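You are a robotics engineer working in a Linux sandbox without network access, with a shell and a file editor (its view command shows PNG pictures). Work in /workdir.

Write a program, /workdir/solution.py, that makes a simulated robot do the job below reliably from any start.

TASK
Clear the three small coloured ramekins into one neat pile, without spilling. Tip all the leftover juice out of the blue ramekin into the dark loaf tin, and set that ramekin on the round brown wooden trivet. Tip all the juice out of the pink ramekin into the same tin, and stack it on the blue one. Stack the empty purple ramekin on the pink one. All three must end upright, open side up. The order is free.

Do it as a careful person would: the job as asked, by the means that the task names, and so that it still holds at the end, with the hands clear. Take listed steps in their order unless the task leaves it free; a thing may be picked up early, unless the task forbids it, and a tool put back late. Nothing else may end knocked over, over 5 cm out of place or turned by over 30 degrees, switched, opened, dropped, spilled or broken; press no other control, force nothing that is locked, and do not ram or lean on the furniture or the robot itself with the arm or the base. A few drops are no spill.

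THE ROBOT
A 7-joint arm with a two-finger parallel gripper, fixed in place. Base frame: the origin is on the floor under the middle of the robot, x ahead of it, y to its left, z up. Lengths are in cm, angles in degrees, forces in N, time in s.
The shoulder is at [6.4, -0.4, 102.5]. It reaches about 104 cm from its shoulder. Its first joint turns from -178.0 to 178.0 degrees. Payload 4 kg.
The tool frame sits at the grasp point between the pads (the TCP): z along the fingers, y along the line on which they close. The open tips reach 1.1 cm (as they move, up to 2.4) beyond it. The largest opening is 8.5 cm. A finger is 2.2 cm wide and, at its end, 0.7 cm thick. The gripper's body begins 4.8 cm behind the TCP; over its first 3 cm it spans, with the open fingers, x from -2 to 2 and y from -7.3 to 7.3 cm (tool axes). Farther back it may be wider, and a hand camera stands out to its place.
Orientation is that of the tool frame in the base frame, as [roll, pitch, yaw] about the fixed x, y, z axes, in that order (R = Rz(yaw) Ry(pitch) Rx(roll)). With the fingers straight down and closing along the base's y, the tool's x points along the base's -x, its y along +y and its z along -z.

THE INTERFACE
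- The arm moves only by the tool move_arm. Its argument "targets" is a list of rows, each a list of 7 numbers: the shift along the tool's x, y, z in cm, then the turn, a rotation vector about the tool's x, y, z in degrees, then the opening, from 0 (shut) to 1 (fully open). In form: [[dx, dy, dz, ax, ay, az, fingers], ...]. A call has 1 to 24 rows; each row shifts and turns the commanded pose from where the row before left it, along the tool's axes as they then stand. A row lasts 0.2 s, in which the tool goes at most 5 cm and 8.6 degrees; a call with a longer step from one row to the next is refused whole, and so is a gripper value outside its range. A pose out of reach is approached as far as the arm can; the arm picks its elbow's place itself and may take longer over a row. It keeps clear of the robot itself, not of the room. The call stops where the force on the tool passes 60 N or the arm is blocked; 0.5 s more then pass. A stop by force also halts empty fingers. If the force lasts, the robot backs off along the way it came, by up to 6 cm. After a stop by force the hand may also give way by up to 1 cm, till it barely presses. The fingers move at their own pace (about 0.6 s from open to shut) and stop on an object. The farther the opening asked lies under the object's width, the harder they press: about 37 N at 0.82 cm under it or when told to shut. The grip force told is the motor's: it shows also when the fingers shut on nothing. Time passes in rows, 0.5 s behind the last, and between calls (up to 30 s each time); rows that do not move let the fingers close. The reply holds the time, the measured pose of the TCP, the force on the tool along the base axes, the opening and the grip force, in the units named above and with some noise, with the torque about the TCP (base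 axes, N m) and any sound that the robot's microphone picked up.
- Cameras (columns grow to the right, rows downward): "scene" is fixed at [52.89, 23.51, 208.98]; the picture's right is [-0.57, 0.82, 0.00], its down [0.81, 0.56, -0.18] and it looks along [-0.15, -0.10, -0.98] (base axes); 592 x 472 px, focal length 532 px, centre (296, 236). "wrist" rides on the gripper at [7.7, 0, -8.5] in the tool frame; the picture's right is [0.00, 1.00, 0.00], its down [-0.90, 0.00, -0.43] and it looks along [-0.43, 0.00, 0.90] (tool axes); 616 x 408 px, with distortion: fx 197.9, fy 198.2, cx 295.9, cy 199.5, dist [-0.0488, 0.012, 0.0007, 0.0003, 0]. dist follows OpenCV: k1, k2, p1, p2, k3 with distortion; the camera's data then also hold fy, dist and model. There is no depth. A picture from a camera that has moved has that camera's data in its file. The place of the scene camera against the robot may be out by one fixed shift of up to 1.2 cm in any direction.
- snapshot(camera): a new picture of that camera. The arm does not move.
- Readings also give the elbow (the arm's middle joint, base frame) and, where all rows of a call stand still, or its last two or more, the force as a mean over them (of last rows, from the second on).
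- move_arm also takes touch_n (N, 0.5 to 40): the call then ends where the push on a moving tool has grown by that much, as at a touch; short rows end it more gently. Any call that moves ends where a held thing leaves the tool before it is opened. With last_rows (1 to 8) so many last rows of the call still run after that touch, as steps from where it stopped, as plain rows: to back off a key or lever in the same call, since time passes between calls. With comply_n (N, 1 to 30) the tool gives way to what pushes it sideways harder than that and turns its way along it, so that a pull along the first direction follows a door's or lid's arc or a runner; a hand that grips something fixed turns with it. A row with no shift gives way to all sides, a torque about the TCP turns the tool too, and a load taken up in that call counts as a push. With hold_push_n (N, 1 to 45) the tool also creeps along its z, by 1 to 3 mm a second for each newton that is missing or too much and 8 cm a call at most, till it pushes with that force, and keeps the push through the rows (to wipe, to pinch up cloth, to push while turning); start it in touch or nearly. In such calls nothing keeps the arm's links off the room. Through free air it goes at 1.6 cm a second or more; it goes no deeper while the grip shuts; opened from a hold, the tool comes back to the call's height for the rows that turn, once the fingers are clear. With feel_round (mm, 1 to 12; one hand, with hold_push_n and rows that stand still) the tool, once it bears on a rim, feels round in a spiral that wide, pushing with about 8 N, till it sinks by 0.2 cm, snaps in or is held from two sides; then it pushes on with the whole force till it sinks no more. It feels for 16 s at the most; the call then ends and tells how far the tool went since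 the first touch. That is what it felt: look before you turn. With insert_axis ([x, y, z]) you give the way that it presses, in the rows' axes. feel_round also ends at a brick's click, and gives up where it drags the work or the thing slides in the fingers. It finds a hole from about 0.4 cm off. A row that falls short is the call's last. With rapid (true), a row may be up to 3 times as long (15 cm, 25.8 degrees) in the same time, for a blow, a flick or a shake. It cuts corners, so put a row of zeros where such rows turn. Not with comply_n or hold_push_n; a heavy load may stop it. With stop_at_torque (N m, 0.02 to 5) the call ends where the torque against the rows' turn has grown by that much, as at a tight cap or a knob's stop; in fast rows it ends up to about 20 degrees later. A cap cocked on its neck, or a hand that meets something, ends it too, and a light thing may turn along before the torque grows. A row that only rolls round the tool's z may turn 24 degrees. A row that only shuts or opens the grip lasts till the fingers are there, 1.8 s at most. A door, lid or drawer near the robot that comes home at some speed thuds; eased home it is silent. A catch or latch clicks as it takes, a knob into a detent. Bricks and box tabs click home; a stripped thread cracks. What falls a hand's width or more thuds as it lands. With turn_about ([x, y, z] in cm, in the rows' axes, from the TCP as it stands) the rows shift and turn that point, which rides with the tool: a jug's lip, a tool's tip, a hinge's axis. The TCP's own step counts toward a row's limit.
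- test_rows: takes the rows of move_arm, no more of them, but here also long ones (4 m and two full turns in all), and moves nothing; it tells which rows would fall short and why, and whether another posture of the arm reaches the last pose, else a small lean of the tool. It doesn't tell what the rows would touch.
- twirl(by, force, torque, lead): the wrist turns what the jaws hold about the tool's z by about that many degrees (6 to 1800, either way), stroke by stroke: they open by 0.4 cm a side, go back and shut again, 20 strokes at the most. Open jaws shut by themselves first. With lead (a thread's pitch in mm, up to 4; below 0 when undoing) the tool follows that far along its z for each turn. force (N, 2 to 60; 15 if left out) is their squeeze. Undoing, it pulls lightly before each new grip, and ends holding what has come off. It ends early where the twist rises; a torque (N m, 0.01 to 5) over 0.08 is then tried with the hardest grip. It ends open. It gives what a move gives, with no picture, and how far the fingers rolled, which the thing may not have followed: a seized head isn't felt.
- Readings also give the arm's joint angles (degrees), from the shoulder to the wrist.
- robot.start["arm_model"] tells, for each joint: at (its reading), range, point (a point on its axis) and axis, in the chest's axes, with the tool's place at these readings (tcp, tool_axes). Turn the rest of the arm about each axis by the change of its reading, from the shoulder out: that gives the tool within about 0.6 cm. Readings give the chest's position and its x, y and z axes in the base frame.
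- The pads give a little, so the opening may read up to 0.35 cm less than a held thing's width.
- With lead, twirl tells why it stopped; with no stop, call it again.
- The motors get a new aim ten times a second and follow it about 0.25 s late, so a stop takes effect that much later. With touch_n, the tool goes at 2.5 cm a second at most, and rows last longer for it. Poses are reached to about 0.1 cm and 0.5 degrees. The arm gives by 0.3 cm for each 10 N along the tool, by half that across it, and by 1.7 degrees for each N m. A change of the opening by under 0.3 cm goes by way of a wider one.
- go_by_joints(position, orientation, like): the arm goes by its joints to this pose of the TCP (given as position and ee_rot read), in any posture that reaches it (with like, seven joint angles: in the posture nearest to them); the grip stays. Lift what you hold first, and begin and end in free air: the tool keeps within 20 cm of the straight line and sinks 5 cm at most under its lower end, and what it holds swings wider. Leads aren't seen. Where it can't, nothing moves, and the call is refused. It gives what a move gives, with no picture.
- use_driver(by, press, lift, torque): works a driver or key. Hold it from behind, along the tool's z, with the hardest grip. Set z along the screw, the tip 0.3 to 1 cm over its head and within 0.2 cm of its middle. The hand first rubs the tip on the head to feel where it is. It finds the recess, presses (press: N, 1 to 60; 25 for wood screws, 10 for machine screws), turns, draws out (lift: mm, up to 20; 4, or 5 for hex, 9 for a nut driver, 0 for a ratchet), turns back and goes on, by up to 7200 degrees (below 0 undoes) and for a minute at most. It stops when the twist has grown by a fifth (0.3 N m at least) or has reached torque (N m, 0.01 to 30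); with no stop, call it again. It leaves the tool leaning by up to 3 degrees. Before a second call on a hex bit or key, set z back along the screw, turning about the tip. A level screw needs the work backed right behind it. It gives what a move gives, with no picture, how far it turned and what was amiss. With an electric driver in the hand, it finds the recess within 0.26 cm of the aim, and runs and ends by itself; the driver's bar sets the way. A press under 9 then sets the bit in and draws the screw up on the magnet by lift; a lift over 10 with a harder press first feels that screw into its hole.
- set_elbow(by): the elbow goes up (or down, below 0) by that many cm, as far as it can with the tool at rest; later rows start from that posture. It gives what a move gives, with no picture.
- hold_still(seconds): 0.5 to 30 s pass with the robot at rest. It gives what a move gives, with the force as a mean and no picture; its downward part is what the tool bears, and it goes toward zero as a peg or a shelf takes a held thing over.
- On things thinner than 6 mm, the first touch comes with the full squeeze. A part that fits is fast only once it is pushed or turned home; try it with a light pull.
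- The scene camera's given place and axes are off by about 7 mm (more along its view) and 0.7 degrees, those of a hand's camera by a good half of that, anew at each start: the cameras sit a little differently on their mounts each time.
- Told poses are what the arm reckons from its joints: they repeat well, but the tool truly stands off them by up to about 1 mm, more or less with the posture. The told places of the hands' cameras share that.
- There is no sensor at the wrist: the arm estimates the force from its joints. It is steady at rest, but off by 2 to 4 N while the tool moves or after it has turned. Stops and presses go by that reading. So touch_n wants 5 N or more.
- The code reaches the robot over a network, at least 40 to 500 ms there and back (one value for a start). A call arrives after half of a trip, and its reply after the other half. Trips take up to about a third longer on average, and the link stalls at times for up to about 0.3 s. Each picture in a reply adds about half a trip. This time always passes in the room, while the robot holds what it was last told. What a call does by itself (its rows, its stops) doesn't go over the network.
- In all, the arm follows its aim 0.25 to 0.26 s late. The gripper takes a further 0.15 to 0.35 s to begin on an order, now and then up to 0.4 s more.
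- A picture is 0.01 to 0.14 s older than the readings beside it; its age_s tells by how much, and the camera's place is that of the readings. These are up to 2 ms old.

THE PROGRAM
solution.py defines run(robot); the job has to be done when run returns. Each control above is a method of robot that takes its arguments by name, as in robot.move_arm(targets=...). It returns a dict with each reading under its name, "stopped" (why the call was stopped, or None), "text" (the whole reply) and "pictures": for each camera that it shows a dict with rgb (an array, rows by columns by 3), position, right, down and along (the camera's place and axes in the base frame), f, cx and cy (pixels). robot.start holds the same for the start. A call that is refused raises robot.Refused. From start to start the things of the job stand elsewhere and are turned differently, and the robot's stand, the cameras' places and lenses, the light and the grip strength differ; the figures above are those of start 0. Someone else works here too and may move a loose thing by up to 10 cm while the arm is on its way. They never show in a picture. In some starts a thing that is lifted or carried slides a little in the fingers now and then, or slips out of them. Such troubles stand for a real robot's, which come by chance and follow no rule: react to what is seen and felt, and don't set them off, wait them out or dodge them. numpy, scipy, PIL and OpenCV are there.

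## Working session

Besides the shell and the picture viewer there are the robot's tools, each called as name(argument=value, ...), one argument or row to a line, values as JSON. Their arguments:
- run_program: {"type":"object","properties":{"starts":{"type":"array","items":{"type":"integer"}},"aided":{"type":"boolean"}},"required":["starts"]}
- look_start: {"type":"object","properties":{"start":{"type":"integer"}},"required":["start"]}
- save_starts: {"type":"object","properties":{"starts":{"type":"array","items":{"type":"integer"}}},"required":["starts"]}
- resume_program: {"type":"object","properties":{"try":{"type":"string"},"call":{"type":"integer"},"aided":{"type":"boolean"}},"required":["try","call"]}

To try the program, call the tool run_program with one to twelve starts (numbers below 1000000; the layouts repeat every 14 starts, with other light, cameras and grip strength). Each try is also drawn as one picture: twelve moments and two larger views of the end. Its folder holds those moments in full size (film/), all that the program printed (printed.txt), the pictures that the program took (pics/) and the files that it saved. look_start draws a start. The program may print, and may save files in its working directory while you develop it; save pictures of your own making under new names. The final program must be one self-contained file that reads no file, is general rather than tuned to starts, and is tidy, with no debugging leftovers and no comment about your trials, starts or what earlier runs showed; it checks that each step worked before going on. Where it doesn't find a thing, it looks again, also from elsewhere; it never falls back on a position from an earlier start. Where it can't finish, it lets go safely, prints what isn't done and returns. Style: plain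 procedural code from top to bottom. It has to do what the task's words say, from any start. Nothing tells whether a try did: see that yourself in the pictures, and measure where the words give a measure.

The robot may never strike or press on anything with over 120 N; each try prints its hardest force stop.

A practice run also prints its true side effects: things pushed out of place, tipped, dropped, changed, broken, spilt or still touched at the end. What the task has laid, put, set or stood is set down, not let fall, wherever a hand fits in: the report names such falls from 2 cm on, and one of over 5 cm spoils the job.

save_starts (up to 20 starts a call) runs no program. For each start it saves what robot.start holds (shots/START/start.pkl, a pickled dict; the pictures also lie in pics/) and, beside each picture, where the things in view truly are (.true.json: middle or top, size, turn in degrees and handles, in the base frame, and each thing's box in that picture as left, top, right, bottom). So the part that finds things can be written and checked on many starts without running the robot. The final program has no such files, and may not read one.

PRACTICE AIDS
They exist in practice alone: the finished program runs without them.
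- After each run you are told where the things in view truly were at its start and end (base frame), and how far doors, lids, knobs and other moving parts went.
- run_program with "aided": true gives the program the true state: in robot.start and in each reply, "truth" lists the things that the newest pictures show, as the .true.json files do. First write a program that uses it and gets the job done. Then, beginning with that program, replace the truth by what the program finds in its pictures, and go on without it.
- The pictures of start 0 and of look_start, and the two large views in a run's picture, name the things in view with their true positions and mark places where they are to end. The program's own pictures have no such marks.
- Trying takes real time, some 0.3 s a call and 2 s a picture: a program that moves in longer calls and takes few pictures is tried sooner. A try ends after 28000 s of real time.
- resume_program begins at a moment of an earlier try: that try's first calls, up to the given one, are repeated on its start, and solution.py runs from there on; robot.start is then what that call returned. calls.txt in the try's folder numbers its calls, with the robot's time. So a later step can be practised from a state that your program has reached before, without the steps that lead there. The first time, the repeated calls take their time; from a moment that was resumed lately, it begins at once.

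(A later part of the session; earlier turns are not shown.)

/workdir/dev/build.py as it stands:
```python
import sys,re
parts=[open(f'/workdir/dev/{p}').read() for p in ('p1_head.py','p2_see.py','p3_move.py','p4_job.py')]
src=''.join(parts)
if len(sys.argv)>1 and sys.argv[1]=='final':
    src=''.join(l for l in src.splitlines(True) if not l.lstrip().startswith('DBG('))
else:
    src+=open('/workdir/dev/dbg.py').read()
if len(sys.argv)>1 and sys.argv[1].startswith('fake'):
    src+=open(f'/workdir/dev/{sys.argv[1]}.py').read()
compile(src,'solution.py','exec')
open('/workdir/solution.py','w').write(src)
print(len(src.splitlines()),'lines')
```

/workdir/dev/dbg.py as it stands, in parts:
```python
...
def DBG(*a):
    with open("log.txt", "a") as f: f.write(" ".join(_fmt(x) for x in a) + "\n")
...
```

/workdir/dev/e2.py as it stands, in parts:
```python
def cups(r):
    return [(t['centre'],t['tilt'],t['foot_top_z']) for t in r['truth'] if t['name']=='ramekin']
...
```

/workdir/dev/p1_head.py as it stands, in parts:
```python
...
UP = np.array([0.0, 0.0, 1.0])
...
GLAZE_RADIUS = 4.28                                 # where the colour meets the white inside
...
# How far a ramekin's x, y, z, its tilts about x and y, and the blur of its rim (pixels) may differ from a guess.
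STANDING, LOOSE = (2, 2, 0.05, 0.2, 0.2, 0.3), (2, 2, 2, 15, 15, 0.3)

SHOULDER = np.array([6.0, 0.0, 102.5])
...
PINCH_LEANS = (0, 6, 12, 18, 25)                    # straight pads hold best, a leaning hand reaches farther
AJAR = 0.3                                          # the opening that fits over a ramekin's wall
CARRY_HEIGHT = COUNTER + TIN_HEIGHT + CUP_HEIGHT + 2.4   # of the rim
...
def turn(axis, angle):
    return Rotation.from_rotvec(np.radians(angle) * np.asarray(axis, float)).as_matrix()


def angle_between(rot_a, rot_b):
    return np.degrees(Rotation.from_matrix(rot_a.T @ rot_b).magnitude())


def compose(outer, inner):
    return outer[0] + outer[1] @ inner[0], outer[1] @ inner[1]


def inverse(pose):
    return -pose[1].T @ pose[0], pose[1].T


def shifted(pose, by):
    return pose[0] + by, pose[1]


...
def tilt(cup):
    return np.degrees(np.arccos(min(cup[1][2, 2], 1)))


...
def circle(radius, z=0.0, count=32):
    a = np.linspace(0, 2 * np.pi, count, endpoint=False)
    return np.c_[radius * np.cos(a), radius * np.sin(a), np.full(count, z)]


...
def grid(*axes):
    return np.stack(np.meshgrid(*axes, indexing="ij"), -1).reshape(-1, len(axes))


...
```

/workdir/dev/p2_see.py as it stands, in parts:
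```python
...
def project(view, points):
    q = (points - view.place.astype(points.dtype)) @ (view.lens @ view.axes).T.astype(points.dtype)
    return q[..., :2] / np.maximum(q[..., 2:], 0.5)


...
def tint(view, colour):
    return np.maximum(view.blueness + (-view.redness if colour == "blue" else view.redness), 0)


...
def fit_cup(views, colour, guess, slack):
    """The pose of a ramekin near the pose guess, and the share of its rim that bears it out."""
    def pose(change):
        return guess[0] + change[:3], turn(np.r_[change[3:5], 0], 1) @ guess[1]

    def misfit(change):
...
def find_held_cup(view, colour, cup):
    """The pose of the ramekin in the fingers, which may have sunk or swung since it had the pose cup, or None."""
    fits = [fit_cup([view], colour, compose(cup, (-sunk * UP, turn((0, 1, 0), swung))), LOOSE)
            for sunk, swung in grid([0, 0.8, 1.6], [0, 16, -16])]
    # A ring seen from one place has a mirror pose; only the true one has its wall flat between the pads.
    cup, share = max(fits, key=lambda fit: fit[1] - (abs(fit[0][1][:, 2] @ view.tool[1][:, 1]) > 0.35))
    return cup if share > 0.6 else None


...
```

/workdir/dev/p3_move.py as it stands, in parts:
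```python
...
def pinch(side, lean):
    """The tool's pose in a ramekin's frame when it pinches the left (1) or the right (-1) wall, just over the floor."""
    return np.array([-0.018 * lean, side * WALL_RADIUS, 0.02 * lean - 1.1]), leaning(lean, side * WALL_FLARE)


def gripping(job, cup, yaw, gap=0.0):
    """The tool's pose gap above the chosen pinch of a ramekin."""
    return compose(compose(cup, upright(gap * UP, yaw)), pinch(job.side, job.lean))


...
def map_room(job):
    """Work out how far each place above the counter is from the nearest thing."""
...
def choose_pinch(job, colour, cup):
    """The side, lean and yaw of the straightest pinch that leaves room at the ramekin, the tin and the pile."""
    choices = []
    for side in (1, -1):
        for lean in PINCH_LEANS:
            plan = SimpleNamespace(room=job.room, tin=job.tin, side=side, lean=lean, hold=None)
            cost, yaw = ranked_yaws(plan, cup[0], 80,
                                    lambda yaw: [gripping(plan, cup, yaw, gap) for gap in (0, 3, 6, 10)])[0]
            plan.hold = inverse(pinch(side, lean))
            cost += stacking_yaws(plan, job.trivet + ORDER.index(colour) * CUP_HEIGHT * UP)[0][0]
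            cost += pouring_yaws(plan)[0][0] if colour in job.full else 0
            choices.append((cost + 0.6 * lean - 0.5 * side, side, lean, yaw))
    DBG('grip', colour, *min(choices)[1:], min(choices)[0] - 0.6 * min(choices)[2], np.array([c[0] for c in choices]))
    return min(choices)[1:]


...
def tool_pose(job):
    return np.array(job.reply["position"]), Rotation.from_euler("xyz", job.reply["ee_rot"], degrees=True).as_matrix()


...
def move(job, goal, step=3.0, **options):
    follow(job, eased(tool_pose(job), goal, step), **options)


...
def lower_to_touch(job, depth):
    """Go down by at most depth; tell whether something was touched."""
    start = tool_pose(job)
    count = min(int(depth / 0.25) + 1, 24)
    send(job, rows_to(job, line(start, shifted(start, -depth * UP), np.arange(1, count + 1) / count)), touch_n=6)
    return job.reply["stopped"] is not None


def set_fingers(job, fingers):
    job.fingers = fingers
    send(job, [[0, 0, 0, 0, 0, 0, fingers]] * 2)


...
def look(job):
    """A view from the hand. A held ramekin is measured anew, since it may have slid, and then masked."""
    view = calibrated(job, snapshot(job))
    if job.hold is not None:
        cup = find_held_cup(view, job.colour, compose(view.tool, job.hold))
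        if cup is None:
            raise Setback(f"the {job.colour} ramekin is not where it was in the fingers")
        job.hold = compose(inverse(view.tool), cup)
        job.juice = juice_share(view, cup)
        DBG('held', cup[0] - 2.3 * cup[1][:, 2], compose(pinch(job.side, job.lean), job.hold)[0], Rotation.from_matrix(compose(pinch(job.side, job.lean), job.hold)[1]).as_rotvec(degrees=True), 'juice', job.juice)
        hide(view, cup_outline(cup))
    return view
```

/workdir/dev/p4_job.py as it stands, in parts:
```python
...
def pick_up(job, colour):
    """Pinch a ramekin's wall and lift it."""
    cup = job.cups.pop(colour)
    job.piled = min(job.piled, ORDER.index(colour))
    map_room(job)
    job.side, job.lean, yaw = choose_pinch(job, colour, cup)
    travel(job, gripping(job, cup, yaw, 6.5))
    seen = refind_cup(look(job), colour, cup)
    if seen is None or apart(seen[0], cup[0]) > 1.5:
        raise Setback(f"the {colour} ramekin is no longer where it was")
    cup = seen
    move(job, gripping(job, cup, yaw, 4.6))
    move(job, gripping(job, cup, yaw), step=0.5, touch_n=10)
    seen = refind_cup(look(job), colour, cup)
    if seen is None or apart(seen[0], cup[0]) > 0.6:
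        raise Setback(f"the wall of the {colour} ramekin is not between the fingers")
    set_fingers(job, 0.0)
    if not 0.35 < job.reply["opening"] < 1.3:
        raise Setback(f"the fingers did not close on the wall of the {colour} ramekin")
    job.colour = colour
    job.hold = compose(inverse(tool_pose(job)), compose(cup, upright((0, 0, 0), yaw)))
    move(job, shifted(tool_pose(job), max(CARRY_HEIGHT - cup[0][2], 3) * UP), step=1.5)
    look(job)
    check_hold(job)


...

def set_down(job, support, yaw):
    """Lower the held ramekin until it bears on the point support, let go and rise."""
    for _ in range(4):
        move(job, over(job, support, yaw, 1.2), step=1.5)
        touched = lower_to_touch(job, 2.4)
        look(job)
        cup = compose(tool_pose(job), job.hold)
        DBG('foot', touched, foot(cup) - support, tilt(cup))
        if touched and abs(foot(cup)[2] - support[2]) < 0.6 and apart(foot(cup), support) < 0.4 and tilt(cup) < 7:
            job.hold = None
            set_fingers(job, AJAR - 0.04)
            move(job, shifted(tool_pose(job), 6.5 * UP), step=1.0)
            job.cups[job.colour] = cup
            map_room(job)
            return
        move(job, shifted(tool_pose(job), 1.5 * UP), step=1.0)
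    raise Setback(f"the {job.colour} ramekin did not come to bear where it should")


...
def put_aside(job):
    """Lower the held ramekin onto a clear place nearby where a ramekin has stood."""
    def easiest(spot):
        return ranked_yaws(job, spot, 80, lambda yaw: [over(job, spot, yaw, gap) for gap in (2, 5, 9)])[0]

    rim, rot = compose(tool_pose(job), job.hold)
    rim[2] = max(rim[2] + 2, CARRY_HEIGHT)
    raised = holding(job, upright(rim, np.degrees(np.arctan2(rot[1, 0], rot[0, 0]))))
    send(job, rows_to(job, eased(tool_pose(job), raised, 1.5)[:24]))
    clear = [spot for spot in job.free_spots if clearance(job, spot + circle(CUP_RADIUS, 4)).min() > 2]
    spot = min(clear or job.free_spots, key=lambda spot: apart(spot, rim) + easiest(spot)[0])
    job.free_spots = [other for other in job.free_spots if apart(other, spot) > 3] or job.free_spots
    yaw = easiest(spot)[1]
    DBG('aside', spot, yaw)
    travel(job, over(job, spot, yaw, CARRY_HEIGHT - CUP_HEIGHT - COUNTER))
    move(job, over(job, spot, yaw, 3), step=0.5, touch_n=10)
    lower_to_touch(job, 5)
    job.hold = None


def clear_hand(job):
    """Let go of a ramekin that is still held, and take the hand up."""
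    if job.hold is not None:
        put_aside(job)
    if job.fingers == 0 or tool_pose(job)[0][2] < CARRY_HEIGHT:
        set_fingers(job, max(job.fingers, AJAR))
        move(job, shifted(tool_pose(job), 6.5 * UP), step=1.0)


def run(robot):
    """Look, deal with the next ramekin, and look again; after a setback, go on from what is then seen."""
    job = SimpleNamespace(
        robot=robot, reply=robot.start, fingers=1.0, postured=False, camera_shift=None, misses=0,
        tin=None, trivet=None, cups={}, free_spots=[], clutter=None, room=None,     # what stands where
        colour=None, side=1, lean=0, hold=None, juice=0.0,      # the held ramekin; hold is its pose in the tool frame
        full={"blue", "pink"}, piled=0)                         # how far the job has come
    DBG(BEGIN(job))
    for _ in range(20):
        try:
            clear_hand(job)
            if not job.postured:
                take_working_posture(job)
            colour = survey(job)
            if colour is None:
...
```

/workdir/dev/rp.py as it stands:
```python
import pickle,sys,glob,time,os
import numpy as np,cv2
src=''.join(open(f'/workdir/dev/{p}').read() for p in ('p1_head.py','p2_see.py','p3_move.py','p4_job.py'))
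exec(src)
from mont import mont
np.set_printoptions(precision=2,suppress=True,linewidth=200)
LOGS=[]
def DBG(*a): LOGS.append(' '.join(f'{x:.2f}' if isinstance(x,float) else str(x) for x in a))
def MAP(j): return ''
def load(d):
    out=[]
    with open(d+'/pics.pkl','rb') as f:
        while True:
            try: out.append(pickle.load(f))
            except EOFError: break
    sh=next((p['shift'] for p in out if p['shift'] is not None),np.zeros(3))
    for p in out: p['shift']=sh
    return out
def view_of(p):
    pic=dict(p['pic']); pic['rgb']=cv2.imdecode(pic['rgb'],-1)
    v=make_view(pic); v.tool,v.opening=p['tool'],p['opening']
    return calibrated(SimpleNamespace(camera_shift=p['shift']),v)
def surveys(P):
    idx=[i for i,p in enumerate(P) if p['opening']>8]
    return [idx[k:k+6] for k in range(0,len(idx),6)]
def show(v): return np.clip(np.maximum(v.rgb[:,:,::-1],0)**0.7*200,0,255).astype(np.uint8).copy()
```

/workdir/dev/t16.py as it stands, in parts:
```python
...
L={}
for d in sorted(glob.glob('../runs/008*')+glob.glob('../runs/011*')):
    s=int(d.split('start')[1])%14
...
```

View /workdir/pics/z.png

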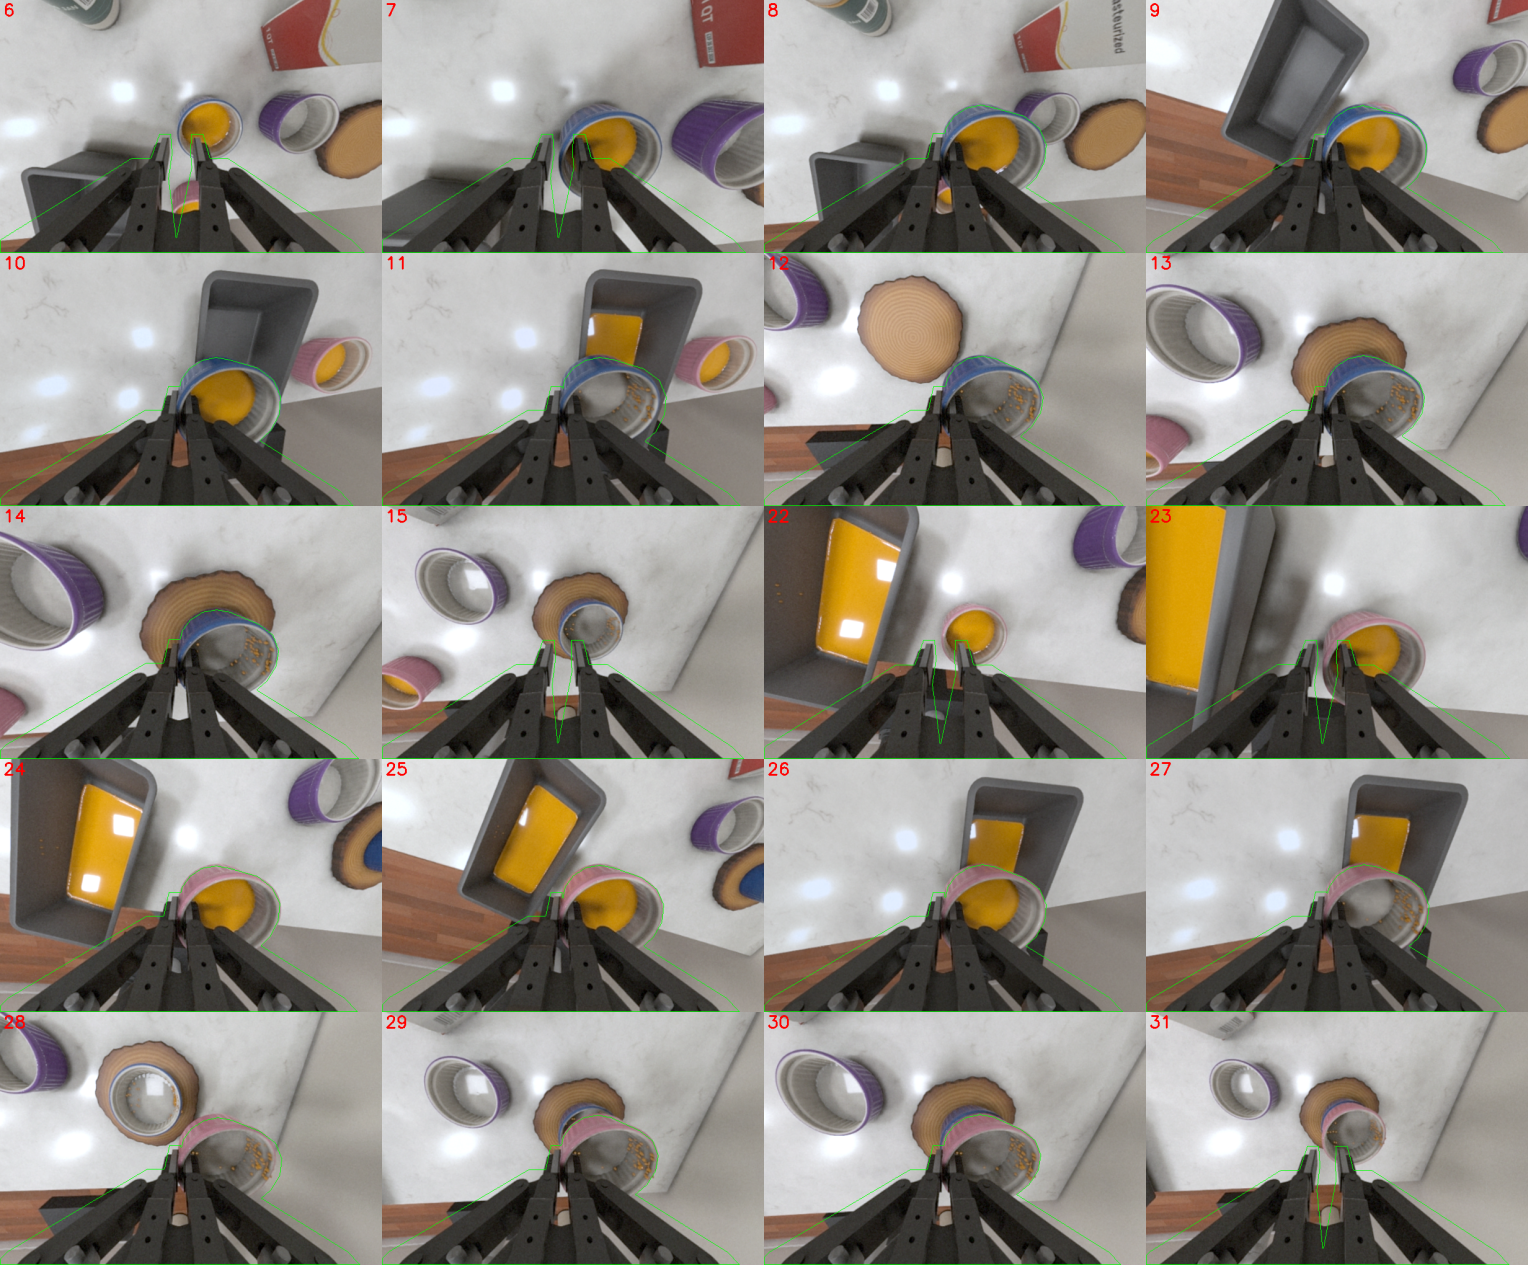

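```bash
cd /workdir/dev; cat > t18.py <<'E'
from rp import *
import multiprocessing as mp
def one(d):
    P=load(d); out=[]
    for i,p in enumerate(P):
        if p['hold'] is None: continue
        v=view_of(p); g=compose(v.tool,p['hold'])
        LOGS.clear(); c=find_held_cup(v,p['colour'],g)
        f=max([l.replace('[',' ').replace(']',' ').split() for l in LOGS],key=lambda f:float(f[-2]))
        if c is None: out.append((i,p['colour'],None)); continue
        mid=c[0]-2.3*c[1][:,2]
        t=min((t for t in p['truth'] if t['name']=='ramekin'),key=lambda t:np.linalg.norm(np.array(t['centre'])-mid))
        out.append((i,p['colour'],(mid-np.array(t['centre']))@v.tool[1],tilt(c),t['tilt'],float(f[-2]),float(f[-3])))
    return d,out
with mp.Pool(2) as pool:
    allv=[]
    for d,out in pool.imap(one,sorted(sum((glob.glob('../runs/'+g) for g in sys.argv[1].split(',')),[]))):
        for o in out:
            if o[2] is None: print(d[-7:],o); continue
            allv.append(np.r_[o[2],o[3]-o[4]])
            if np.abs(o[2]).max()>float(sys.argv[2]) or abs(o[3]-o[4])>3: print(d[-7:],o[0],o[1],o[2],'tilt %.1f true %d share %.2f blur %.2f'%o[3:])
    A=np.array(allv); print(len(A),'mean',A.mean(0),'sd',A.std(0),'max',np.abs(A).max(0))
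E
python3 t18.py '016*' 0.33; python3 t18.py '012*' 0.33
```

```text
tart113 8 blue [ 0.18 -0.12 -0.37] tilt 0.3 true 1 share 1.00 blur 0.00
tart113 9 blue [ 0.16 -0.1  -0.38] tilt 0.3 true 1 share 0.99 blur 0.00
tart113 13 blue [ 0.16 -0.11 -0.43] tilt 1.3 true 1 share 1.00 blur -0.00
tart113 14 blue [ 0.12 -0.05 -0.47] tilt 0.2 true 2 share 0.99 blur -0.00
tart113 25 pink [ 0.09 -0.02 -0.34] tilt 0.4 true 1 share 1.00 blur 0.00
tart113 28 pink [ 0.08  0.24 -0.34] tilt 1.6 true 1 share 1.00 blur 0.00
tart119 48 purple [ 0.11 -0.4  -0.44] tilt 2.0 true 0 share 0.99 blur 0.00
start51 25 pink [-0.01 -0.19 -0.45] tilt 3.7 true 1 share 0.99 blur 0.00
start51 27 pink [-0.01 -0.22 -0.55] tilt 2.8 true 0 share 1.00 blur 0.00
start51 43 purple [-0.01 -0.3  -0.52] tilt 2.2 true 0 share 0.99 blur 0.00
114 mean [ 0.01  0.   -0.12 -0.09] sd [0.09 0.11 0.14 0.76] max [0.23 0.4  0.55 2.78]
74 mean [-0.03  0.04  0.04 -0.21] sd [0.07 0.07 0.08 1.14] max [0.16 0.24 0.32 2.88]
```

```bash
cd /workdir; for s in 116 51 113 55 119; do echo $s; grep -h "^held\|^grip" runs/016_start$s/log.txt | sed 's/  */ /g; s/\[ /[/g' | awk '/^grip/{printf "\n  %s L%s: ",$2,$4; next}{split($0,a,"[][]"); split(a[4],p," "); split(a[6],r," "); printf "(z%.1f r%.0f%s) ",p[3],r[2],($NF>0.5?"F":"")}'; echo; done; grep -h -A1 "^route" runs/016_start48/log.txt | grep route | sed 's/  */ /g'; grep "^sent" runs/016_start48/log.txt | awk '{print}' | grep -E "q=\[[-0-9]+, [-0-9]+, [-0-9]+, [12][0-9]," | cut -c1-150
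```

```text
116

  blue L18: (z0.1 r0F) (z0.3 r-4F) (z0.2 r-5F) (z0.1 r-4) (z-0.1 r-7) (z0.0 r-6) (z-0.0 r-8) 
  pink L12: (z0.1 r-5F) (z-0.2 r-9F) 
  pink L12: (z0.1 r-0F) (z0.0 r-4F) (z0.1 r-5F) (z-0.0 r-4) (z-0.1 r-7) (z-0.3 r-10) (z-0.3 r-10) 
  purple L6: (z0.0 r-0) (z0.1 r-0) (z0.1 r-1) (z0.1 r-1) 
51

  blue L12: (z0.1 r0F) (z0.2 r1F) (z0.1 r-0F) (z0.1 r-0) (z0.1 r-0) (z0.1 r-0) (z-0.0 r-0) 
  pink L0: (z-0.0 r-0F) (z0.5 r2F) (z0.2 r0F) (z0.6 r2F) (z0.1 r0F) (z0.0 r0) (z0.1 r0) (z0.2 r1) (z0.2 r0) 
  purple L0: (z0.1 r-0) (z0.4 r1) (z0.2 r-0) (z0.2 r0) 
113

  blue L6: (z0.3 r0F) (z0.3 r1F) (z0.3 r0F) (z-0.0 r0) (z0.2 r-2) (z0.3 r-1) (z0.3 r-1) 
  pink L6: (z0.2 r0F) (z0.3 r0F) (z0.2 r-0F) (z0.1 r-2) (z0.2 r-3) (z0.1 r-3) (z0.1 r-3) 
  purple L12: (z0.3 r-2) (z0.2 r-3) (z0.2 r-3) (z0.2 r-3) 
55

  blue L12: (z0.2 r0F) (z0.2 r0F) (z0.2 r-1F) (z0.1 r0) (z0.1 r-0) (z0.2 r0) (z0.3 r-0) 
  pink L0: (z0.0 r1F) (z0.1 r0F) (z0.2 r0F) (z0.2 r0) (z0.2 r-0) (z0.1 r-0) (z0.1 r0) 
  purple L0: (z0.1 r1) (z0.1 r1) (z0.0 r1) (z0.1 r1) (z0.2 r1) (z0.1 r2) 
119

  blue L0: (z0.1 r-0F) (z0.2 r-0F) (z0.2 r0F) (z0.2 r0) (z0.3 r1) (z-0.0 r-0) (z0.1 r-0) 
  pink L0: (z0.1 r0F) (z0.1 r0F) (z-0.0 r1F) (z-0.1 r1) (z0.2 r1) (z0.0 r1) (z-0.0 r1) 
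  purple L0: 
  purple L0: (z0.0 r0) (z0.4 r1) (z0.2 r0) (z0.1 r0) 
route 15.55 15.55 [ 62.09 -3.12 125.94 68.15 2.72 101.15]
route 12.24 12.24 [ 68.17 2.61 104.09 49.78 10.57 107.74]
route 11.26 11.26 [ 49.68 10.68 107.67 54.02 25.6 103.37]
route 68.78 50.79 [ 53.99 25.77 103.31 53.99 25.77 105. 57.81 -36.62 104.57]
route 176.91 141.05 [ 62.91 -28.35 109.92 54.91 -28.35 109.92 35. 3. 126. ]
route 16.75 16.75 [ 61.98 -3.13 126.08 50.81 4.51 101.08]
route 5.19 5.19 [ 50.88 4.5 103.99 49.91 10.8 107.73]
route 11.35 11.35 [ 49.86 10.79 107.71 54.24 25.73 103.56]
route 43.40 37.88 [ 54.23 25.66 103.49 54.23 25.66 105. 57.9 -36.53 104.17]
route 112.60 92.59 [ 62.92 -28.33 108.17 54.92 -28.33 108.17 35. 3. 126. ]
route 16.08 16.08 [ 62.05 -3.05 126.07 66.35 -11.85 101.2 ]
route 41.04 19.06 [ 66.45 -11.89 104.14 66.45 -11.89 109.14 56.59 -35.52 108.3 ]
route 31.97 31.97 [ 63.31 -28.45 112.04 35. 3. 126. ]
sent 8 {} t=110.5 p=[62.91, -28.35, 109.92] op=2.59 F=[-0.5, 0.5, -1.1] q=[-24, 51, 7, 16, -3, 110, 29] el=129  
sent 8 {} t=219.1 p=[62.92, -28.33, 108.17] op=2.2 F=[-0.5, -0.2, -1.8] q=[-24, 51, 4, 21, 0, 106, 28] el=129  
```

```bash
cd /workdir/dev; python3 - <<'E'
def sub(path, old, new):
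    s=open(path).read(); assert s.count(old)==1,(path,old,s.count(old)); open(path,'w').write(s.replace(old,new))
H,S,M,J=(f'{p}.py' for p in ('p1_head','p2_see','p3_move','p4_job'))
sub(H,"STANDING, LOOSE = (2, 2, 0.05, 0.2, 0.2, 0.3), (2, 2, 2, 15, 15, 0.3)\n","STANDING, LOOSE, HELD = (2, 2, 0.05, 0.2, 0.2, 0.3), (2, 2, 2, 15, 15, 0.3), (1, 0.05, 2, 1.5, 15, 0.3)\n")
sub(S,"        return guess[0] + change[:3], turn(np.r_[change[3:5], 0], 1) @ guess[1]\n","        return compose(guess, (change[:3], turn(np.r_[change[3:5], 0], 1)))\n")
sub(S,'''    """The pose of the ramekin in the fingers, which may have sunk or swung since it had the pose cup, or None."""
    fits = [fit_cup([view], colour, compose(cup, (-sunk * UP, turn((0, 1, 0), swung))), LOOSE)
            for sunk, swung in grid([0, 0.8, 1.6], [0, 16, -16])]
    # A ring seen from one place has a mirror pose; only the true one has its wall flat between the pads.
    cup, share = max(fits, key=lambda fit: fit[1] - (abs(fit[0][1][:, 2] @ view.tool[1][:, 1]) > 0.35))
''','''    """The pose of the ramekin in the fingers, which may have sunk or swung from the pose cup, or None."""
    fits = [fit_cup([view], colour, compose(cup, (-sunk * UP, turn((0, 1, 0), swung))), HELD)
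            for sunk, swung in grid([0, 0.8, 1.6], [0, 14, -14])]
    cup, share = max(fits, key=lambda fit: fit[1])
''')
sub(M,"find_held_cup(view, job.colour, compose(view.tool, job.hold))","find_held_cup(view, job.colour, compose(view.tool, inverse(pinch(job.side, job.lean))))")
E
cat > t18.py <<'E'
from rp import *
import multiprocessing as mp
def one(a):
    d,HELD_=a
    import rp; rp.HELD=HELD_
    P=load(d); out=[]; nom=None
    for i,p in enumerate(P):
        if p['hold'] is None: nom=None; continue
        if nom is None:
            t=inverse(p['hold']); side=np.sign(t[0][1]); lean=min(PINCH_LEANS,key=lambda l:angle_between(pinch(side,l)[1],t[1])); nom=inverse(pinch(side,lean))
        v=view_of(p); g=compose(v.tool,nom)
        LOGS.clear(); c=find_held_cup(v,p['colour'],g)
        f=max([l.replace('[',' ').replace(']',' ').split() for l in LOGS],key=lambda f:float(f[-2]))
        if c is None: out.append((i,p['colour'],None)); continue
        mid=c[0]-2.3*c[1][:,2]
        if not p['truth']: continue
        t=min((t for t in p['truth'] if t['name']=='ramekin'),key=lambda t:np.linalg.norm(np.array(t['centre'])-mid))
        out.append((i,p['colour'],(mid-np.array(t['centre']))@v.tool[1]*(1,side,1),tilt(c),t['tilt'],float(f[-2]),float(f[-3])))
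    return d,out
for H in eval(sys.argv[3]) if len(sys.argv)>3 else [HELD]:
  with mp.Pool(2) as pool:
    allv=[]
    for d,out in pool.imap(one,[(d,H) for d in sorted(sum((glob.glob('../runs/'+g) for g in sys.argv[1].split(',')),[]))]):
        for o in out:
            if o[2] is None: print(d[-7:],o); continue
            allv.append(np.r_[o[2],o[3]-o[4],o[5],o[6]])
            if np.abs(o[2]).max()>float(sys.argv[2]) or abs(o[3]-o[4])>3: print(d[-7:],o[0],o[1],o[2],'tilt %.1f true %d share %.2f blur %.2f'%o[3:])
    A=np.array(allv); print(H,len(A),'mean',A.mean(0),'sd',A.std(0),'max',np.abs(A).max(0),'minshare',A[:,4].min())
E
time python3 t18.py '016*' 0.4 '[(1,0.05,2,1.5,15,0.3),(1,0.02,2,0.6,15,0.3),(0.2,0.02,2,0.3,15,1)]'
```

```text
(1, 0.05, 2, 1.5, 15, 0.3) 114 mean [-0.04  0.05 -0.04 -0.05  0.99  0.03] sd [0.08 0.06 0.1  0.72 0.02 0.02] max [0.25 0.18 0.33 1.9  1.   0.09] minshare 0.9
tart113 29 pink [ 0.38 -0.03  0.89] tilt 12.1 true 1 share 0.78 blur -0.00
tart113 30 pink [ 0.45 -0.04  0.88] tilt 11.7 true 0 share 0.81 blur 0.04
start48 41 purple [0.3  0.07 0.98] tilt 11.6 true 2 share 0.78 blur 0.02
(1, 0.02, 2, 0.6, 15, 0.3) 114 mean [-0.03  0.04 -0.05  0.39  0.97  0.04] sd [0.11 0.06 0.18 1.92 0.06 0.02] max [ 0.45  0.17  0.98 11.73  1.    0.08] minshare 0.78
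tart113 29 pink [ 0.15 -0.02  0.58] tilt 7.6 true 1 share 0.81 blur 0.49
tart113 30 pink [ 0.43 -0.05  0.91] tilt 11.9 true 0 share 0.81 blur 0.29
start48 41 purple [0.2  0.07 0.84] tilt 9.4 true 2 share 0.76 blur 0.44
(0.2, 0.02, 2, 0.3, 15, 1) 114 mean [-0.05  0.03 -0.04  0.33  0.97  0.31] sd [0.1  0.05 0.17 1.68 0.06 0.27] max [ 0.43  0.16  0.91 11.93  1.    1.03] minshare 0.76
real	5m29.220s
user	8m6.236s
sys	0m1.978s
```

```bash
cd /workdir/dev; sed -i 's/(1, 0.05, 2, 1.5, 15, 0.3)/(1, 0.07, 2, 2, 15, 0.3)/' p1_head.py; python3 t18.py '016*' 0.33; python3 t18.py '012*' 0.33
python3 - <<'E'
def sub(path, old, new):
    s=open(path).read(); assert s.count(old)==1,(path,old,s.count(old)); open(path,'w').write(s.replace(old,new))
H,S,M,J=(f'{p}.py' for p in ('p1_head','p2_see','p3_move','p4_job'))
sub(M,"            plan.hold = inverse(pinch(side, lean))\n","            plan.hold = inverse(pinch(side, 0.6 * lean))   # the wall tends to straighten between leaning pads\n")
sub(J,'''    if job.fingers == 0 or tool_pose(job)[0][2] < CARRY_HEIGHT:
        set_fingers(job, max(job.fingers, AJAR))
        move(job, shifted(tool_pose(job), 6.5 * UP), step=1.0)
''','''    if job.astride:
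        let_go(job)
''')
sub(J,'''            job.hold = None
            set_fingers(job, AJAR - 0.04)
            move(job, shifted(tool_pose(job), 6.5 * UP), step=1.0)
            job.cups[job.colour] = cup
            map_room(job)
            return
''','''            job.cups[job.colour] = cup
            map_room(job)
            let_go(job)
            return
''')
sub(J,'''    lower_to_touch(job, 5)
    job.hold = None
''','''    lower_to_touch(job, 5)
''')
sub(J,'''def set_down(job, support, yaw):''','''def let_go(job):
    """Open the fingers a little and take them straight up out of the ramekin."""
    job.hold, job.astride = None, False
    set_fingers(job, AJAR - 0.04)
    move(job, shifted(tool_pose(job), 6.5 * UP), step=1.0)


def set_down(job, support, yaw):''')
sub(J,'''    move(job, gripping(job, cup, yaw, 4.6))
''','''    move(job, gripping(job, cup, yaw, 4.6))
    job.astride = True
''')
sub(J,'''        colour=None, side=1, lean=0, hold=None, juice=0.0,      # the held ramekin; hold is its pose in the tool frame
''','''        astride=False, colour=None, side=1, lean=0,             # the fingers round a ramekin's wall
        hold=None, juice=0.0,                                   # that ramekin's pose in the tool frame, and its juice
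''')
E
cd ..; python3 dev/build.py; sed -n '/^def put_aside/,$p' dev/p4_job.py
```

```text
tart113 14 blue [ 0.05  0.06 -0.33] tilt 0.7 true 2 share 0.98 blur 0.01
(1, 0.07, 2, 2, 15, 0.3) 114 mean [-0.03  0.05 -0.04 -0.04  0.99  0.02] sd [0.08 0.06 0.1  0.7  0.01 0.02] max [0.26 0.18 0.33 1.88 1.   0.08] minshare 0.96
tart115 25 pink [0.24 0.08 1.9 ] tilt 19.9 true 2 share 0.73 blur 0.05
(1, 0.07, 2, 2, 15, 0.3) 74 mean [-0.05  0.07  0.1  -0.    0.97  0.06] sd [0.08 0.07 0.22 2.35 0.06 0.03] max [ 0.27  0.26  1.9  17.93  1.    0.13] minshare 0.73
969 lines
def put_aside(job):
    """Lower the held ramekin onto a clear place nearby where a ramekin has stood."""
    def easiest(spot):
        return ranked_yaws(job, spot, 80, lambda yaw: [over(job, spot, yaw, gap) for gap in (2, 5, 9)])[0]

    rim, rot = compose(tool_pose(job), job.hold)
    rim[2] = max(rim[2] + 2, CARRY_HEIGHT)
    raised = holding(job, upright(rim, np.degrees(np.arctan2(rot[1, 0], rot[0, 0]))))
    send(job, rows_to(job, eased(tool_pose(job), raised, 1.5)[:24]))
    clear = [spot for spot in job.free_spots if clearance(job, spot + circle(CUP_RADIUS, 4)).min() > 2]
    spot = min(clear or job.free_spots, key=lambda spot: apart(spot, rim) + easiest(spot)[0])
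    job.free_spots = [other for other in job.free_spots if apart(other, spot) > 3] or job.free_spots
    yaw = easiest(spot)[1]
    DBG('aside', spot, yaw)
    travel(job, over(job, spot, yaw, CARRY_HEIGHT - CUP_HEIGHT - COUNTER))
    move(job, over(job, spot, yaw, 3), step=0.5, touch_n=10)
    lower_to_touch(job, 5)


def clear_hand(job):
    """Let go of a ramekin that is still held, and take the hand up."""
    if job.hold is not None:
        put_aside(job)
    if job.astride:
        let_go(job)


def run(robot):
    """Look, deal with the next ramekin, and look again; after a setback, go on from what is then seen."""
    job = SimpleNamespace(
        robot=robot, reply=robot.start, fingers=1.0, postured=False, camera_shift=None, misses=0,
        tin=None, trivet=None, cups={}, free_spots=[], clutter=None, room=None,     # what stands where
        astride=False, colour=None, side=1, lean=0,             # the fingers round a ramekin's wall
        hold=None, juice=0.0,                                   # that ramekin's pose in the tool frame, and its juice
        full={"blue", "pink"}, piled=0)                         # how far the job has come
    DBG(BEGIN(job))
    for _ in range(20):
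        try:
            clear_hand(job)
            if not job.postured:
                take_working_posture(job)
            colour = survey(job)
            if colour is None:
                print("Done: the juice is in the tin and the three ramekins are piled on the trivet.")
                return
            pick_up(job, colour)
            if colour in job.full:
                pour(job)
            stack(job)
        except (Setback, robot.Refused) as setback:
            print(f"Setback: {setback}.")
            DBG('SETBACK', str(setback))
    try:
        clear_hand(job)
    except (Setback, robot.Refused) as setback:
        print(f"Setback: {setback}.")
    print(f"Not done. Still to empty: {', '.join(sorted(job.full)) or 'none'}; "
          f"still to pile: {', '.join(ORDER[job.piled:]) or 'none'}.")
```

```bash
cd /workdir/dev; cat > t19.py <<'E'
from rp import *
P=load('../runs/012_start115'); p=P[25]; v=view_of(p)
g=compose(v.tool,inverse(pinch(1,25)))
print('prev',compose(pinch(1,25),p['hold'])[0],Rotation.from_matrix(compose(pinch(1,25),p['hold'])[1]).as_rotvec(degrees=True))
LOGS.clear(); c=find_held_cup(v,p['colour'],g); print('\n'.join(LOGS))
LOGS.clear(); c2,_=fit_cup([v],p['colour'],compose(v.tool,p['hold']),LOOSE); print(LOGS)
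d=compose(inverse(g),c2); print(d[0],Rotation.from_matrix(d[1]).as_rotvec(degrees=True))
im=cv2.resize(show(v),None,fx=2,fy=2)
for cc,col in ((c,(0,0,255)),(c2,(0,255,0)),(g,(255,0,0))):
    for q in project(v,cc[0]+circle(GLAZE_RADIUS,0,60)@cc[1].T): cv2.circle(im,tuple(int(x*2+1) for x in q),1,col,-1)
t=cv2.resize(np.clip(tint(v,'pink')*500,0,255).astype(np.uint8),None,fx=2,fy=2)
cv2.imwrite('../pics/z.png',np.hstack([im[250:700,450:1000],np.dstack([t]*3)[250:700,450:1000]]))
E
python3 t19.py
```

```text
prev [-0.17  0.2   0.03] [-3.8  -0.06  0.08]
fit pink [ 40.29  16.39 109.77] [-0.12  0.02 -0.15 -2.06  2.97  0.02] 0.61 0.20
fit pink [ 40.29  16.39 109.76] [ -0.08   0.02  -0.17  -2.07 -10.87   0.02] 0.61 0.21
fit pink [ 40.28  16.39 109.77] [-0.16  0.02 -0.11 -2.06 16.81  0.03] 0.63 0.20
fit pink [ 40.29  16.39 109.76] [-0.12  0.02  0.65 -2.1   2.99  0.03] 0.61 0.21
fit pink [ 40.29  16.39 109.76] [ -0.27   0.02   0.6   -2.12 -10.85   0.02] 0.61 0.21
fit pink [ 40.28  16.39 109.77] [ 0.04  0.02  0.67 -2.1  16.82  0.03] 0.63 0.19
fit pink [ 40.39  16.61 108.24] [  0.09   0.04  -0.08  -1.48 -20.03   0.05] 0.73 0.17
fit pink [ 40.12  16.43 107.13] [  0.07  -0.01  -1.21   0.27 -13.01  -0.02] 0.53 0.34
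fit pink [ 40.4   16.61 108.24] [ 0.08  0.03 -0.1  -1.8  -6.76  0.05] 0.73 0.19
['fit pink [ 40.06  16.56 109.99] [-0.03  0.11  0.04 -0.04 -0.32  0.  ] 1.00 0.05']
[-0.2   0.3   0.06] [-3.84 -0.37  0.09]
```

View /workdir/pics/z.png

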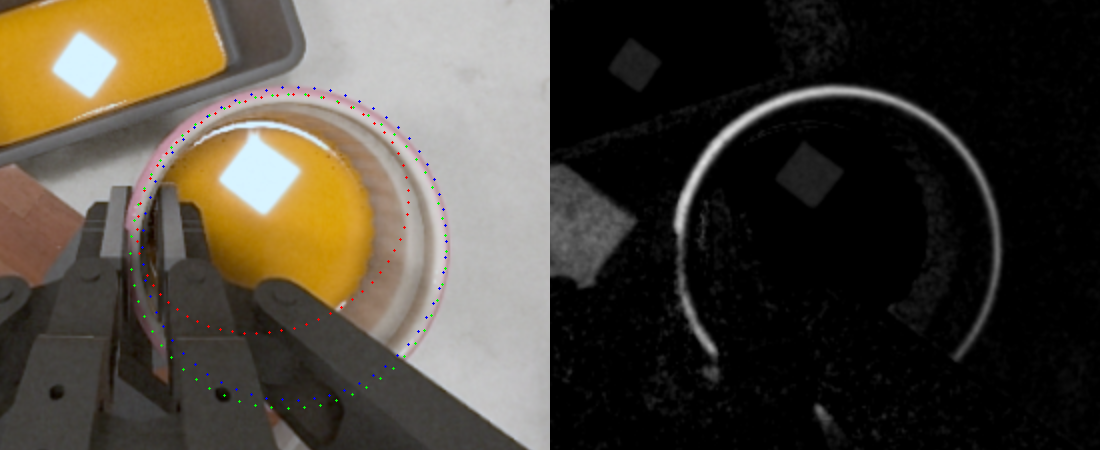

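```bash
cd /workdir/dev; python3 - <<'E'
def sub(path, old, new):
    s=open(path).read(); assert s.count(old)==1,(path,old,s.count(old)); open(path,'w').write(s.replace(old,new))
sub('p2_see.py','''    fits = [fit_cup([view], colour, compose(cup, (-sunk * UP, turn((0, 1, 0), swung))), HELD)
            for sunk, swung in grid([0, 0.8, 1.6], [0, 14, -14])]
    cup, share = max(fits, key=lambda fit: fit[1])
    return cup if share > 0.6 else None
''','''    found, best = None, 0.6
    for sunk, swung in grid([0, 0.8, 1.6], [0, 14, -14]):
        fitted, share = fit_cup([view], colour, compose(cup, (-sunk * UP, turn((0, 1, 0), swung))), HELD)
        if share > best:
            found, best = fitted, share
        if best > 0.96:
            break
    return found
''')
E
time python3 t18.py '016*' 0.36 '[(1,0.12,2,3,15,0.3),(1,0.2,2,4,15,0.3)]';  python3 t18.py '012*' 0.36 '[(1,0.12,2,3,15,0.3),(1,0.2,2,4,15,0.3)]'
```

```text
(1, 0.12, 2, 3, 15, 0.3) 114 mean [-0.02  0.03 -0.06 -0.07  1.    0.01] sd [0.08 0.05 0.09 0.68 0.01 0.01] max [0.25 0.18 0.36 2.01 1.   0.05] minshare 0.96
tart113 14 blue [ 0.07  0.02 -0.39] tilt 0.5 true 2 share 0.99 blur 0.00
(1, 0.2, 2, 4, 15, 0.3) 114 mean [-0.01  0.01 -0.09 -0.12  1.    0.01] sd [0.08 0.06 0.1  0.66 0.01 0.01] max [0.24 0.16 0.39 2.1  1.   0.03] minshare 0.96
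(1, 0.12, 2, 3, 15, 0.3) 74 mean [-0.04  0.05  0.05 -0.28  0.99  0.03] sd [0.07 0.06 0.07 1.05 0.01 0.02] max [0.21 0.26 0.2  2.88 1.   0.07] minshare 0.94
(1, 0.2, 2, 4, 15, 0.3) 74 mean [-0.03  0.04  0.04 -0.29  0.99  0.01] sd [0.07 0.06 0.06 1.04 0.01 0.01] max [0.15 0.23 0.19 2.73 1.   0.04] minshare 0.94
real	0m32.185s
user	0m47.202s
sys	0m1.116s
```

```bash
cd /workdir; sed -i 's/(1, 0.07, 2, 2, 15, 0.3)/(1, 0.15, 2, 3.5, 15, 0.3)/' dev/p1_head.py; cat > dev/fake4.py <<'E'

_pick, _grip, _N = pick_up, gripping, [0]
def gripping(job, cup, yaw, gap=0.0):
    extra = {1: 2.2, 2: 0.9, 3: 1.6, 5: 1.0}.get(_N[0], 0) if gap == 0 and hasattr(job, "robot") else 0
    return _grip(job, cup, yaw, gap + extra)
def pick_up(job, colour):
    _N[0] += 1
    _pick(job, colour)
    a = np.radians(_N[0] * 137 + job.trivet[0] * 31 + job.trivet[1] * 17)
    d = 9.5 * np.array([np.cos(a), np.sin(a), 0])
    if job.tin is not None: job.tin = job.tin + (-d[1], d[0], 15)
    job.trivet = job.trivet + d
    DBG('FAKE', d)
    for k, c in list(job.cups.items()):
        if c[0][2] > 97: job.cups[k] = shifted(c, d)
    map_room(job)
E
python3 dev/build.py fake4
```

```text
989 lines
```

run_program(
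  starts=[56,52,116,47],
  aided=true,
)

```text
start 56: the program ran to its end; ended at 613 s after 256 calls; force stops 0; side effects: none; picture: runs/017_start56/film.png
truly, at the start (base frame, cm): ramekin middle [71.0, -2.7, 93.3], turned 6.0 degrees; loaf tin middle [43.0, 41.7, 94.5], turned 29.0 degrees; wood slice trivet top [53.0, -32.0, 92.8], turned -90.0 degrees; ramekin middle [39.6, 4.7, 93.3], turned 154.0 degrees; ramekin middle [51.4, -11.2, 93.3], turned -146.0 degrees; orange bottle cap middle [74.3, 12.3, 108.5], turned 178.0 degrees; lid middle [70.3, -13.5, 114.1], turned -152.0 degrees
truly, at the end (base frame, cm): ramekin middle [52.9, -32.3, 95.1], turned -60.0 degrees; loaf tin middle [43.0, 41.7, 94.5], turned 29.0 degrees; ramekin middle [52.9, -32.2, 99.7], turned 114.0 degrees; ramekin middle [52.8, -32.3, 104.3], turned -140.0 degrees; lid middle [70.3, -13.5, 114.1], turned -152.0 degrees; orange bottle cap middle [74.3, 12.3, 108.5], turned 178.0 degrees; cream carton middle [70.3, -13.5, 102.6], turned -152.0 degrees; orange bottle cap middle [79.0, 18.3, 108.5], turned -128.0 degrees; small milk bottle middle [74.3, 12.3, 100.0], turned 178.0 degrees; small milk bottle middle [79.0, 18.3, 100.0], turned -128.0 degrees; blender speed dial middle [89.1, -27.4, 101.2], turned to 0.0 degrees (shut 0.0, open 170.0); orange bottle cap middle [85.8, 17.1, 94.1], turned -165.0 degrees
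truly, parts that move: blender speed dial turns from 0 (shut) to 170 (open) degrees: 0 at the start, 0 to 0 on the way, 0 at the end; top right drawer unit drawer slides from 0 (shut) to 475 (open) mm: 0 at the start, 0 to 0 on the way, 0 at the end
Setback: the blue ramekin has slid in the fingers.
Setback: the blue ramekin slipped out of the fingers.
Setback: the blue ramekin has slid in the fingers.
Setback: the purple ramekin is no longer where it was.
Setback: the purple ramekin slipped out of the fingers.
Done: the juice is in the tin and the three ramekins are piled on the trivet.

start 52: the program ran to its end; ended at 902 s after 381 calls; force stops 0; side effects: none; picture: runs/017_start52/film.png
truly, at the start (base frame, cm): ramekin middle [59.4, 4.7, 93.3], turned 31.0 degrees; loaf tin middle [47.9, 31.5, 94.5], turned 3.0 degrees; wood slice trivet top [58.0, -32.0, 92.8], turned -90.0 degrees; ramekin middle [43.1, 2.0, 93.3], turned 46.0 degrees; ramekin middle [57.4, -10.8, 93.3], turned 131.0 degrees; wood slice trivet middle [58.0, -32.0, 91.9], turned -90.0 degrees; lid middle [75.3, -13.5, 114.1], turned -152.0 degrees
truly, at the end (base frame, cm): ramekin middle [58.0, -32.2, 95.1], turned -12.0 degrees; loaf tin middle [47.9, 31.5, 94.5], turned 3.0 degrees; ramekin middle [57.8, -32.4, 99.7], turned 5.0 degrees; ramekin middle [57.6, -32.4, 104.3], turned 153.0 degrees; lid middle [75.3, -13.5, 114.1], turned -152.0 degrees; orange bottle cap middle [79.3, 12.3, 108.5], turned 178.0 degrees; cream carton middle [75.3, -13.5, 102.6], turned -152.0 degrees; orange bottle cap middle [84.0, 18.4, 108.5], turned -128.0 degrees; small milk bottle middle [79.3, 12.3, 100.0], turned 178.0 degrees; small milk bottle middle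 [84.0, 18.4, 100.0], turned -128.0 degrees; wood slice trivet middle [58.0, -32.0, 91.9], turned -90.0 degrees
truly, parts that move: top right drawer unit drawer slides from 0 (shut) to 475 (open) mm: 0 at the start, 0 to 0 on the way, 0 at the end; blender speed dial turns from 0 (shut) to 170 (open) degrees: 0 at the start, 0 to 0 on the way, 0 at the end
Setback: the blue ramekin has slid in the fingers.
Setback: the pink ramekin has slid in the fingers.
Setback: the pink ramekin is no longer in the middle of the trivet.
Setback: the hand did not get where it was sent (out of reach).
Setback: the blue ramekin is no longer in the middle of the trivet.
Setback: the hand did not get where it was sent (out of reach).
Done: the juice is in the tin and the three ramekins are piled on the trivet.

start 116: the program ran to its end; ended at 1125 s after 382 calls; force stops 0; side effects: none; picture: runs/017_start116/film.png
truly, at the start (base frame, cm): ramekin middle [69.4, -7.1, 93.3], turned -86.0 degrees; loaf tin middle [66.0, 32.7, 94.5], turned 162.0 degrees; wood slice trivet top [63.0, -27.0, 92.8], turned -90.0 degrees; ramekin middle [47.9, 9.6, 93.3], turned -154.0 degrees; ramekin middle [52.6, -7.9, 93.3], turned 174.0 degrees
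truly, at the end (base frame, cm): ramekin middle [63.3, -27.4, 95.1], turned -138.0 degrees; loaf tin middle [66.0, 32.7, 94.5], turned 162.0 degrees; ramekin middle [63.3, -27.5, 99.7], turned 171.0 degrees; ramekin middle [63.3, -27.5, 104.3], turned -170.0 degrees; lid middle [80.3, -8.5, 114.1], turned -152.0 degrees; cream carton middle [80.3, -8.5, 102.6], turned -152.0 degrees; orange bottle cap middle [84.3, 17.3, 108.5], turned 178.0 degrees; small milk bottle middle [84.3, 17.3, 100.0], turned 178.0 degrees; orange bottle cap middle [89.0, 23.4, 108.5], turned -128.0 degrees; wood slice trivet middle [63.0, -27.0, 91.9], turned -90.0 degrees
truly, parts that move: blender speed dial turns from 0 (shut) to 170 (open) degrees: 0 at the start, 0 to 0 on the way, 0 at the end
Setback: the blue ramekin has slid in the fingers.
Setback: the blue ramekin slipped out of the fingers.
Setback: the blue ramekin has slid in the fingers.
Setback: the pink ramekin has slid in the fingers.
Setback: the blue ramekin is no longer in the middle of the trivet.
Setback: the hand did not get where it was sent (stopped in row 12: the force on the tool changed by as much as was asked; the commanded pose now lies on the row's line, as far along as the tool got).
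Setback: the hand did not get where it was sent (out of reach).
Setback: the pink ramekin is no longer where it was.
Setback: the hand did not get where it was sent (out of reach).
Done: the juice is in the tin and the three ramekins are piled on the trivet.

start 47: the program ran to its end; ended at 450 s after 191 calls; force stops 0; side effects: none; picture: runs/017_start47/film.png
truly, at the start (base frame, cm): ramekin middle [60.4, 7.6, 93.3], turned 60.0 degrees; loaf tin middle [52.5, 30.7, 94.5], turned 39.0 degrees; wood slice trivet top [53.0, -27.0, 92.8], turned -90.0 degrees; ramekin middle [47.1, 3.3, 93.3], turned -107.0 degrees; ramekin middle [55.8, -10.0, 93.3], turned -115.0 degrees; lid middle [70.3, -8.5, 114.1], turned -152.0 degrees; orange bottle cap middle [74.3, 17.3, 108.5], turned 178.0 degrees; cream carton middle [70.3, -8.5, 102.6], turned -152.0 degrees
truly, at the end (base frame, cm): ramekin middle [53.1, -27.3, 95.1], turned -4.0 degrees; loaf tin middle [52.5, 30.7, 94.5], turned 39.0 degrees; ramekin middle [53.2, -27.2, 99.7], turned -138.0 degrees; ramekin middle [53.2, -27.2, 104.3], turned -154.0 degrees; lid middle [70.3, -8.5, 114.1], turned -152.0 degrees; cream carton middle [70.3, -8.5, 102.6], turned -152.0 degrees; orange bottle cap middle [74.3, 17.3, 108.5], turned 178.0 degrees; orange bottle cap middle [79.0, 23.4, 108.5], turned -128.0 degrees; small milk bottle middle [74.3, 17.3, 100.0], turned 178.0 degrees; blender speed dial middle [89.1, -22.4, 101.2], turned to 0.0 degrees (shut 0.0, open 170.0); small milk bottle middle [79.0, 23.4, 100.0], turned -128.0 degrees; wood slice trivet middle [53.0, -27.0, 91.9], turned -90.0 degrees
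truly, parts that move: blender speed dial turns from 0 (shut) to 170 (open) degrees: 0 at the start, 0 to 0 on the way, 0 at the end
Setback: the blue ramekin has slid in the fingers.
Setback: the pink ramekin has slid in the fingers.
Done: the juice is in the tin and the three ramekins are piled on the trivet.
```

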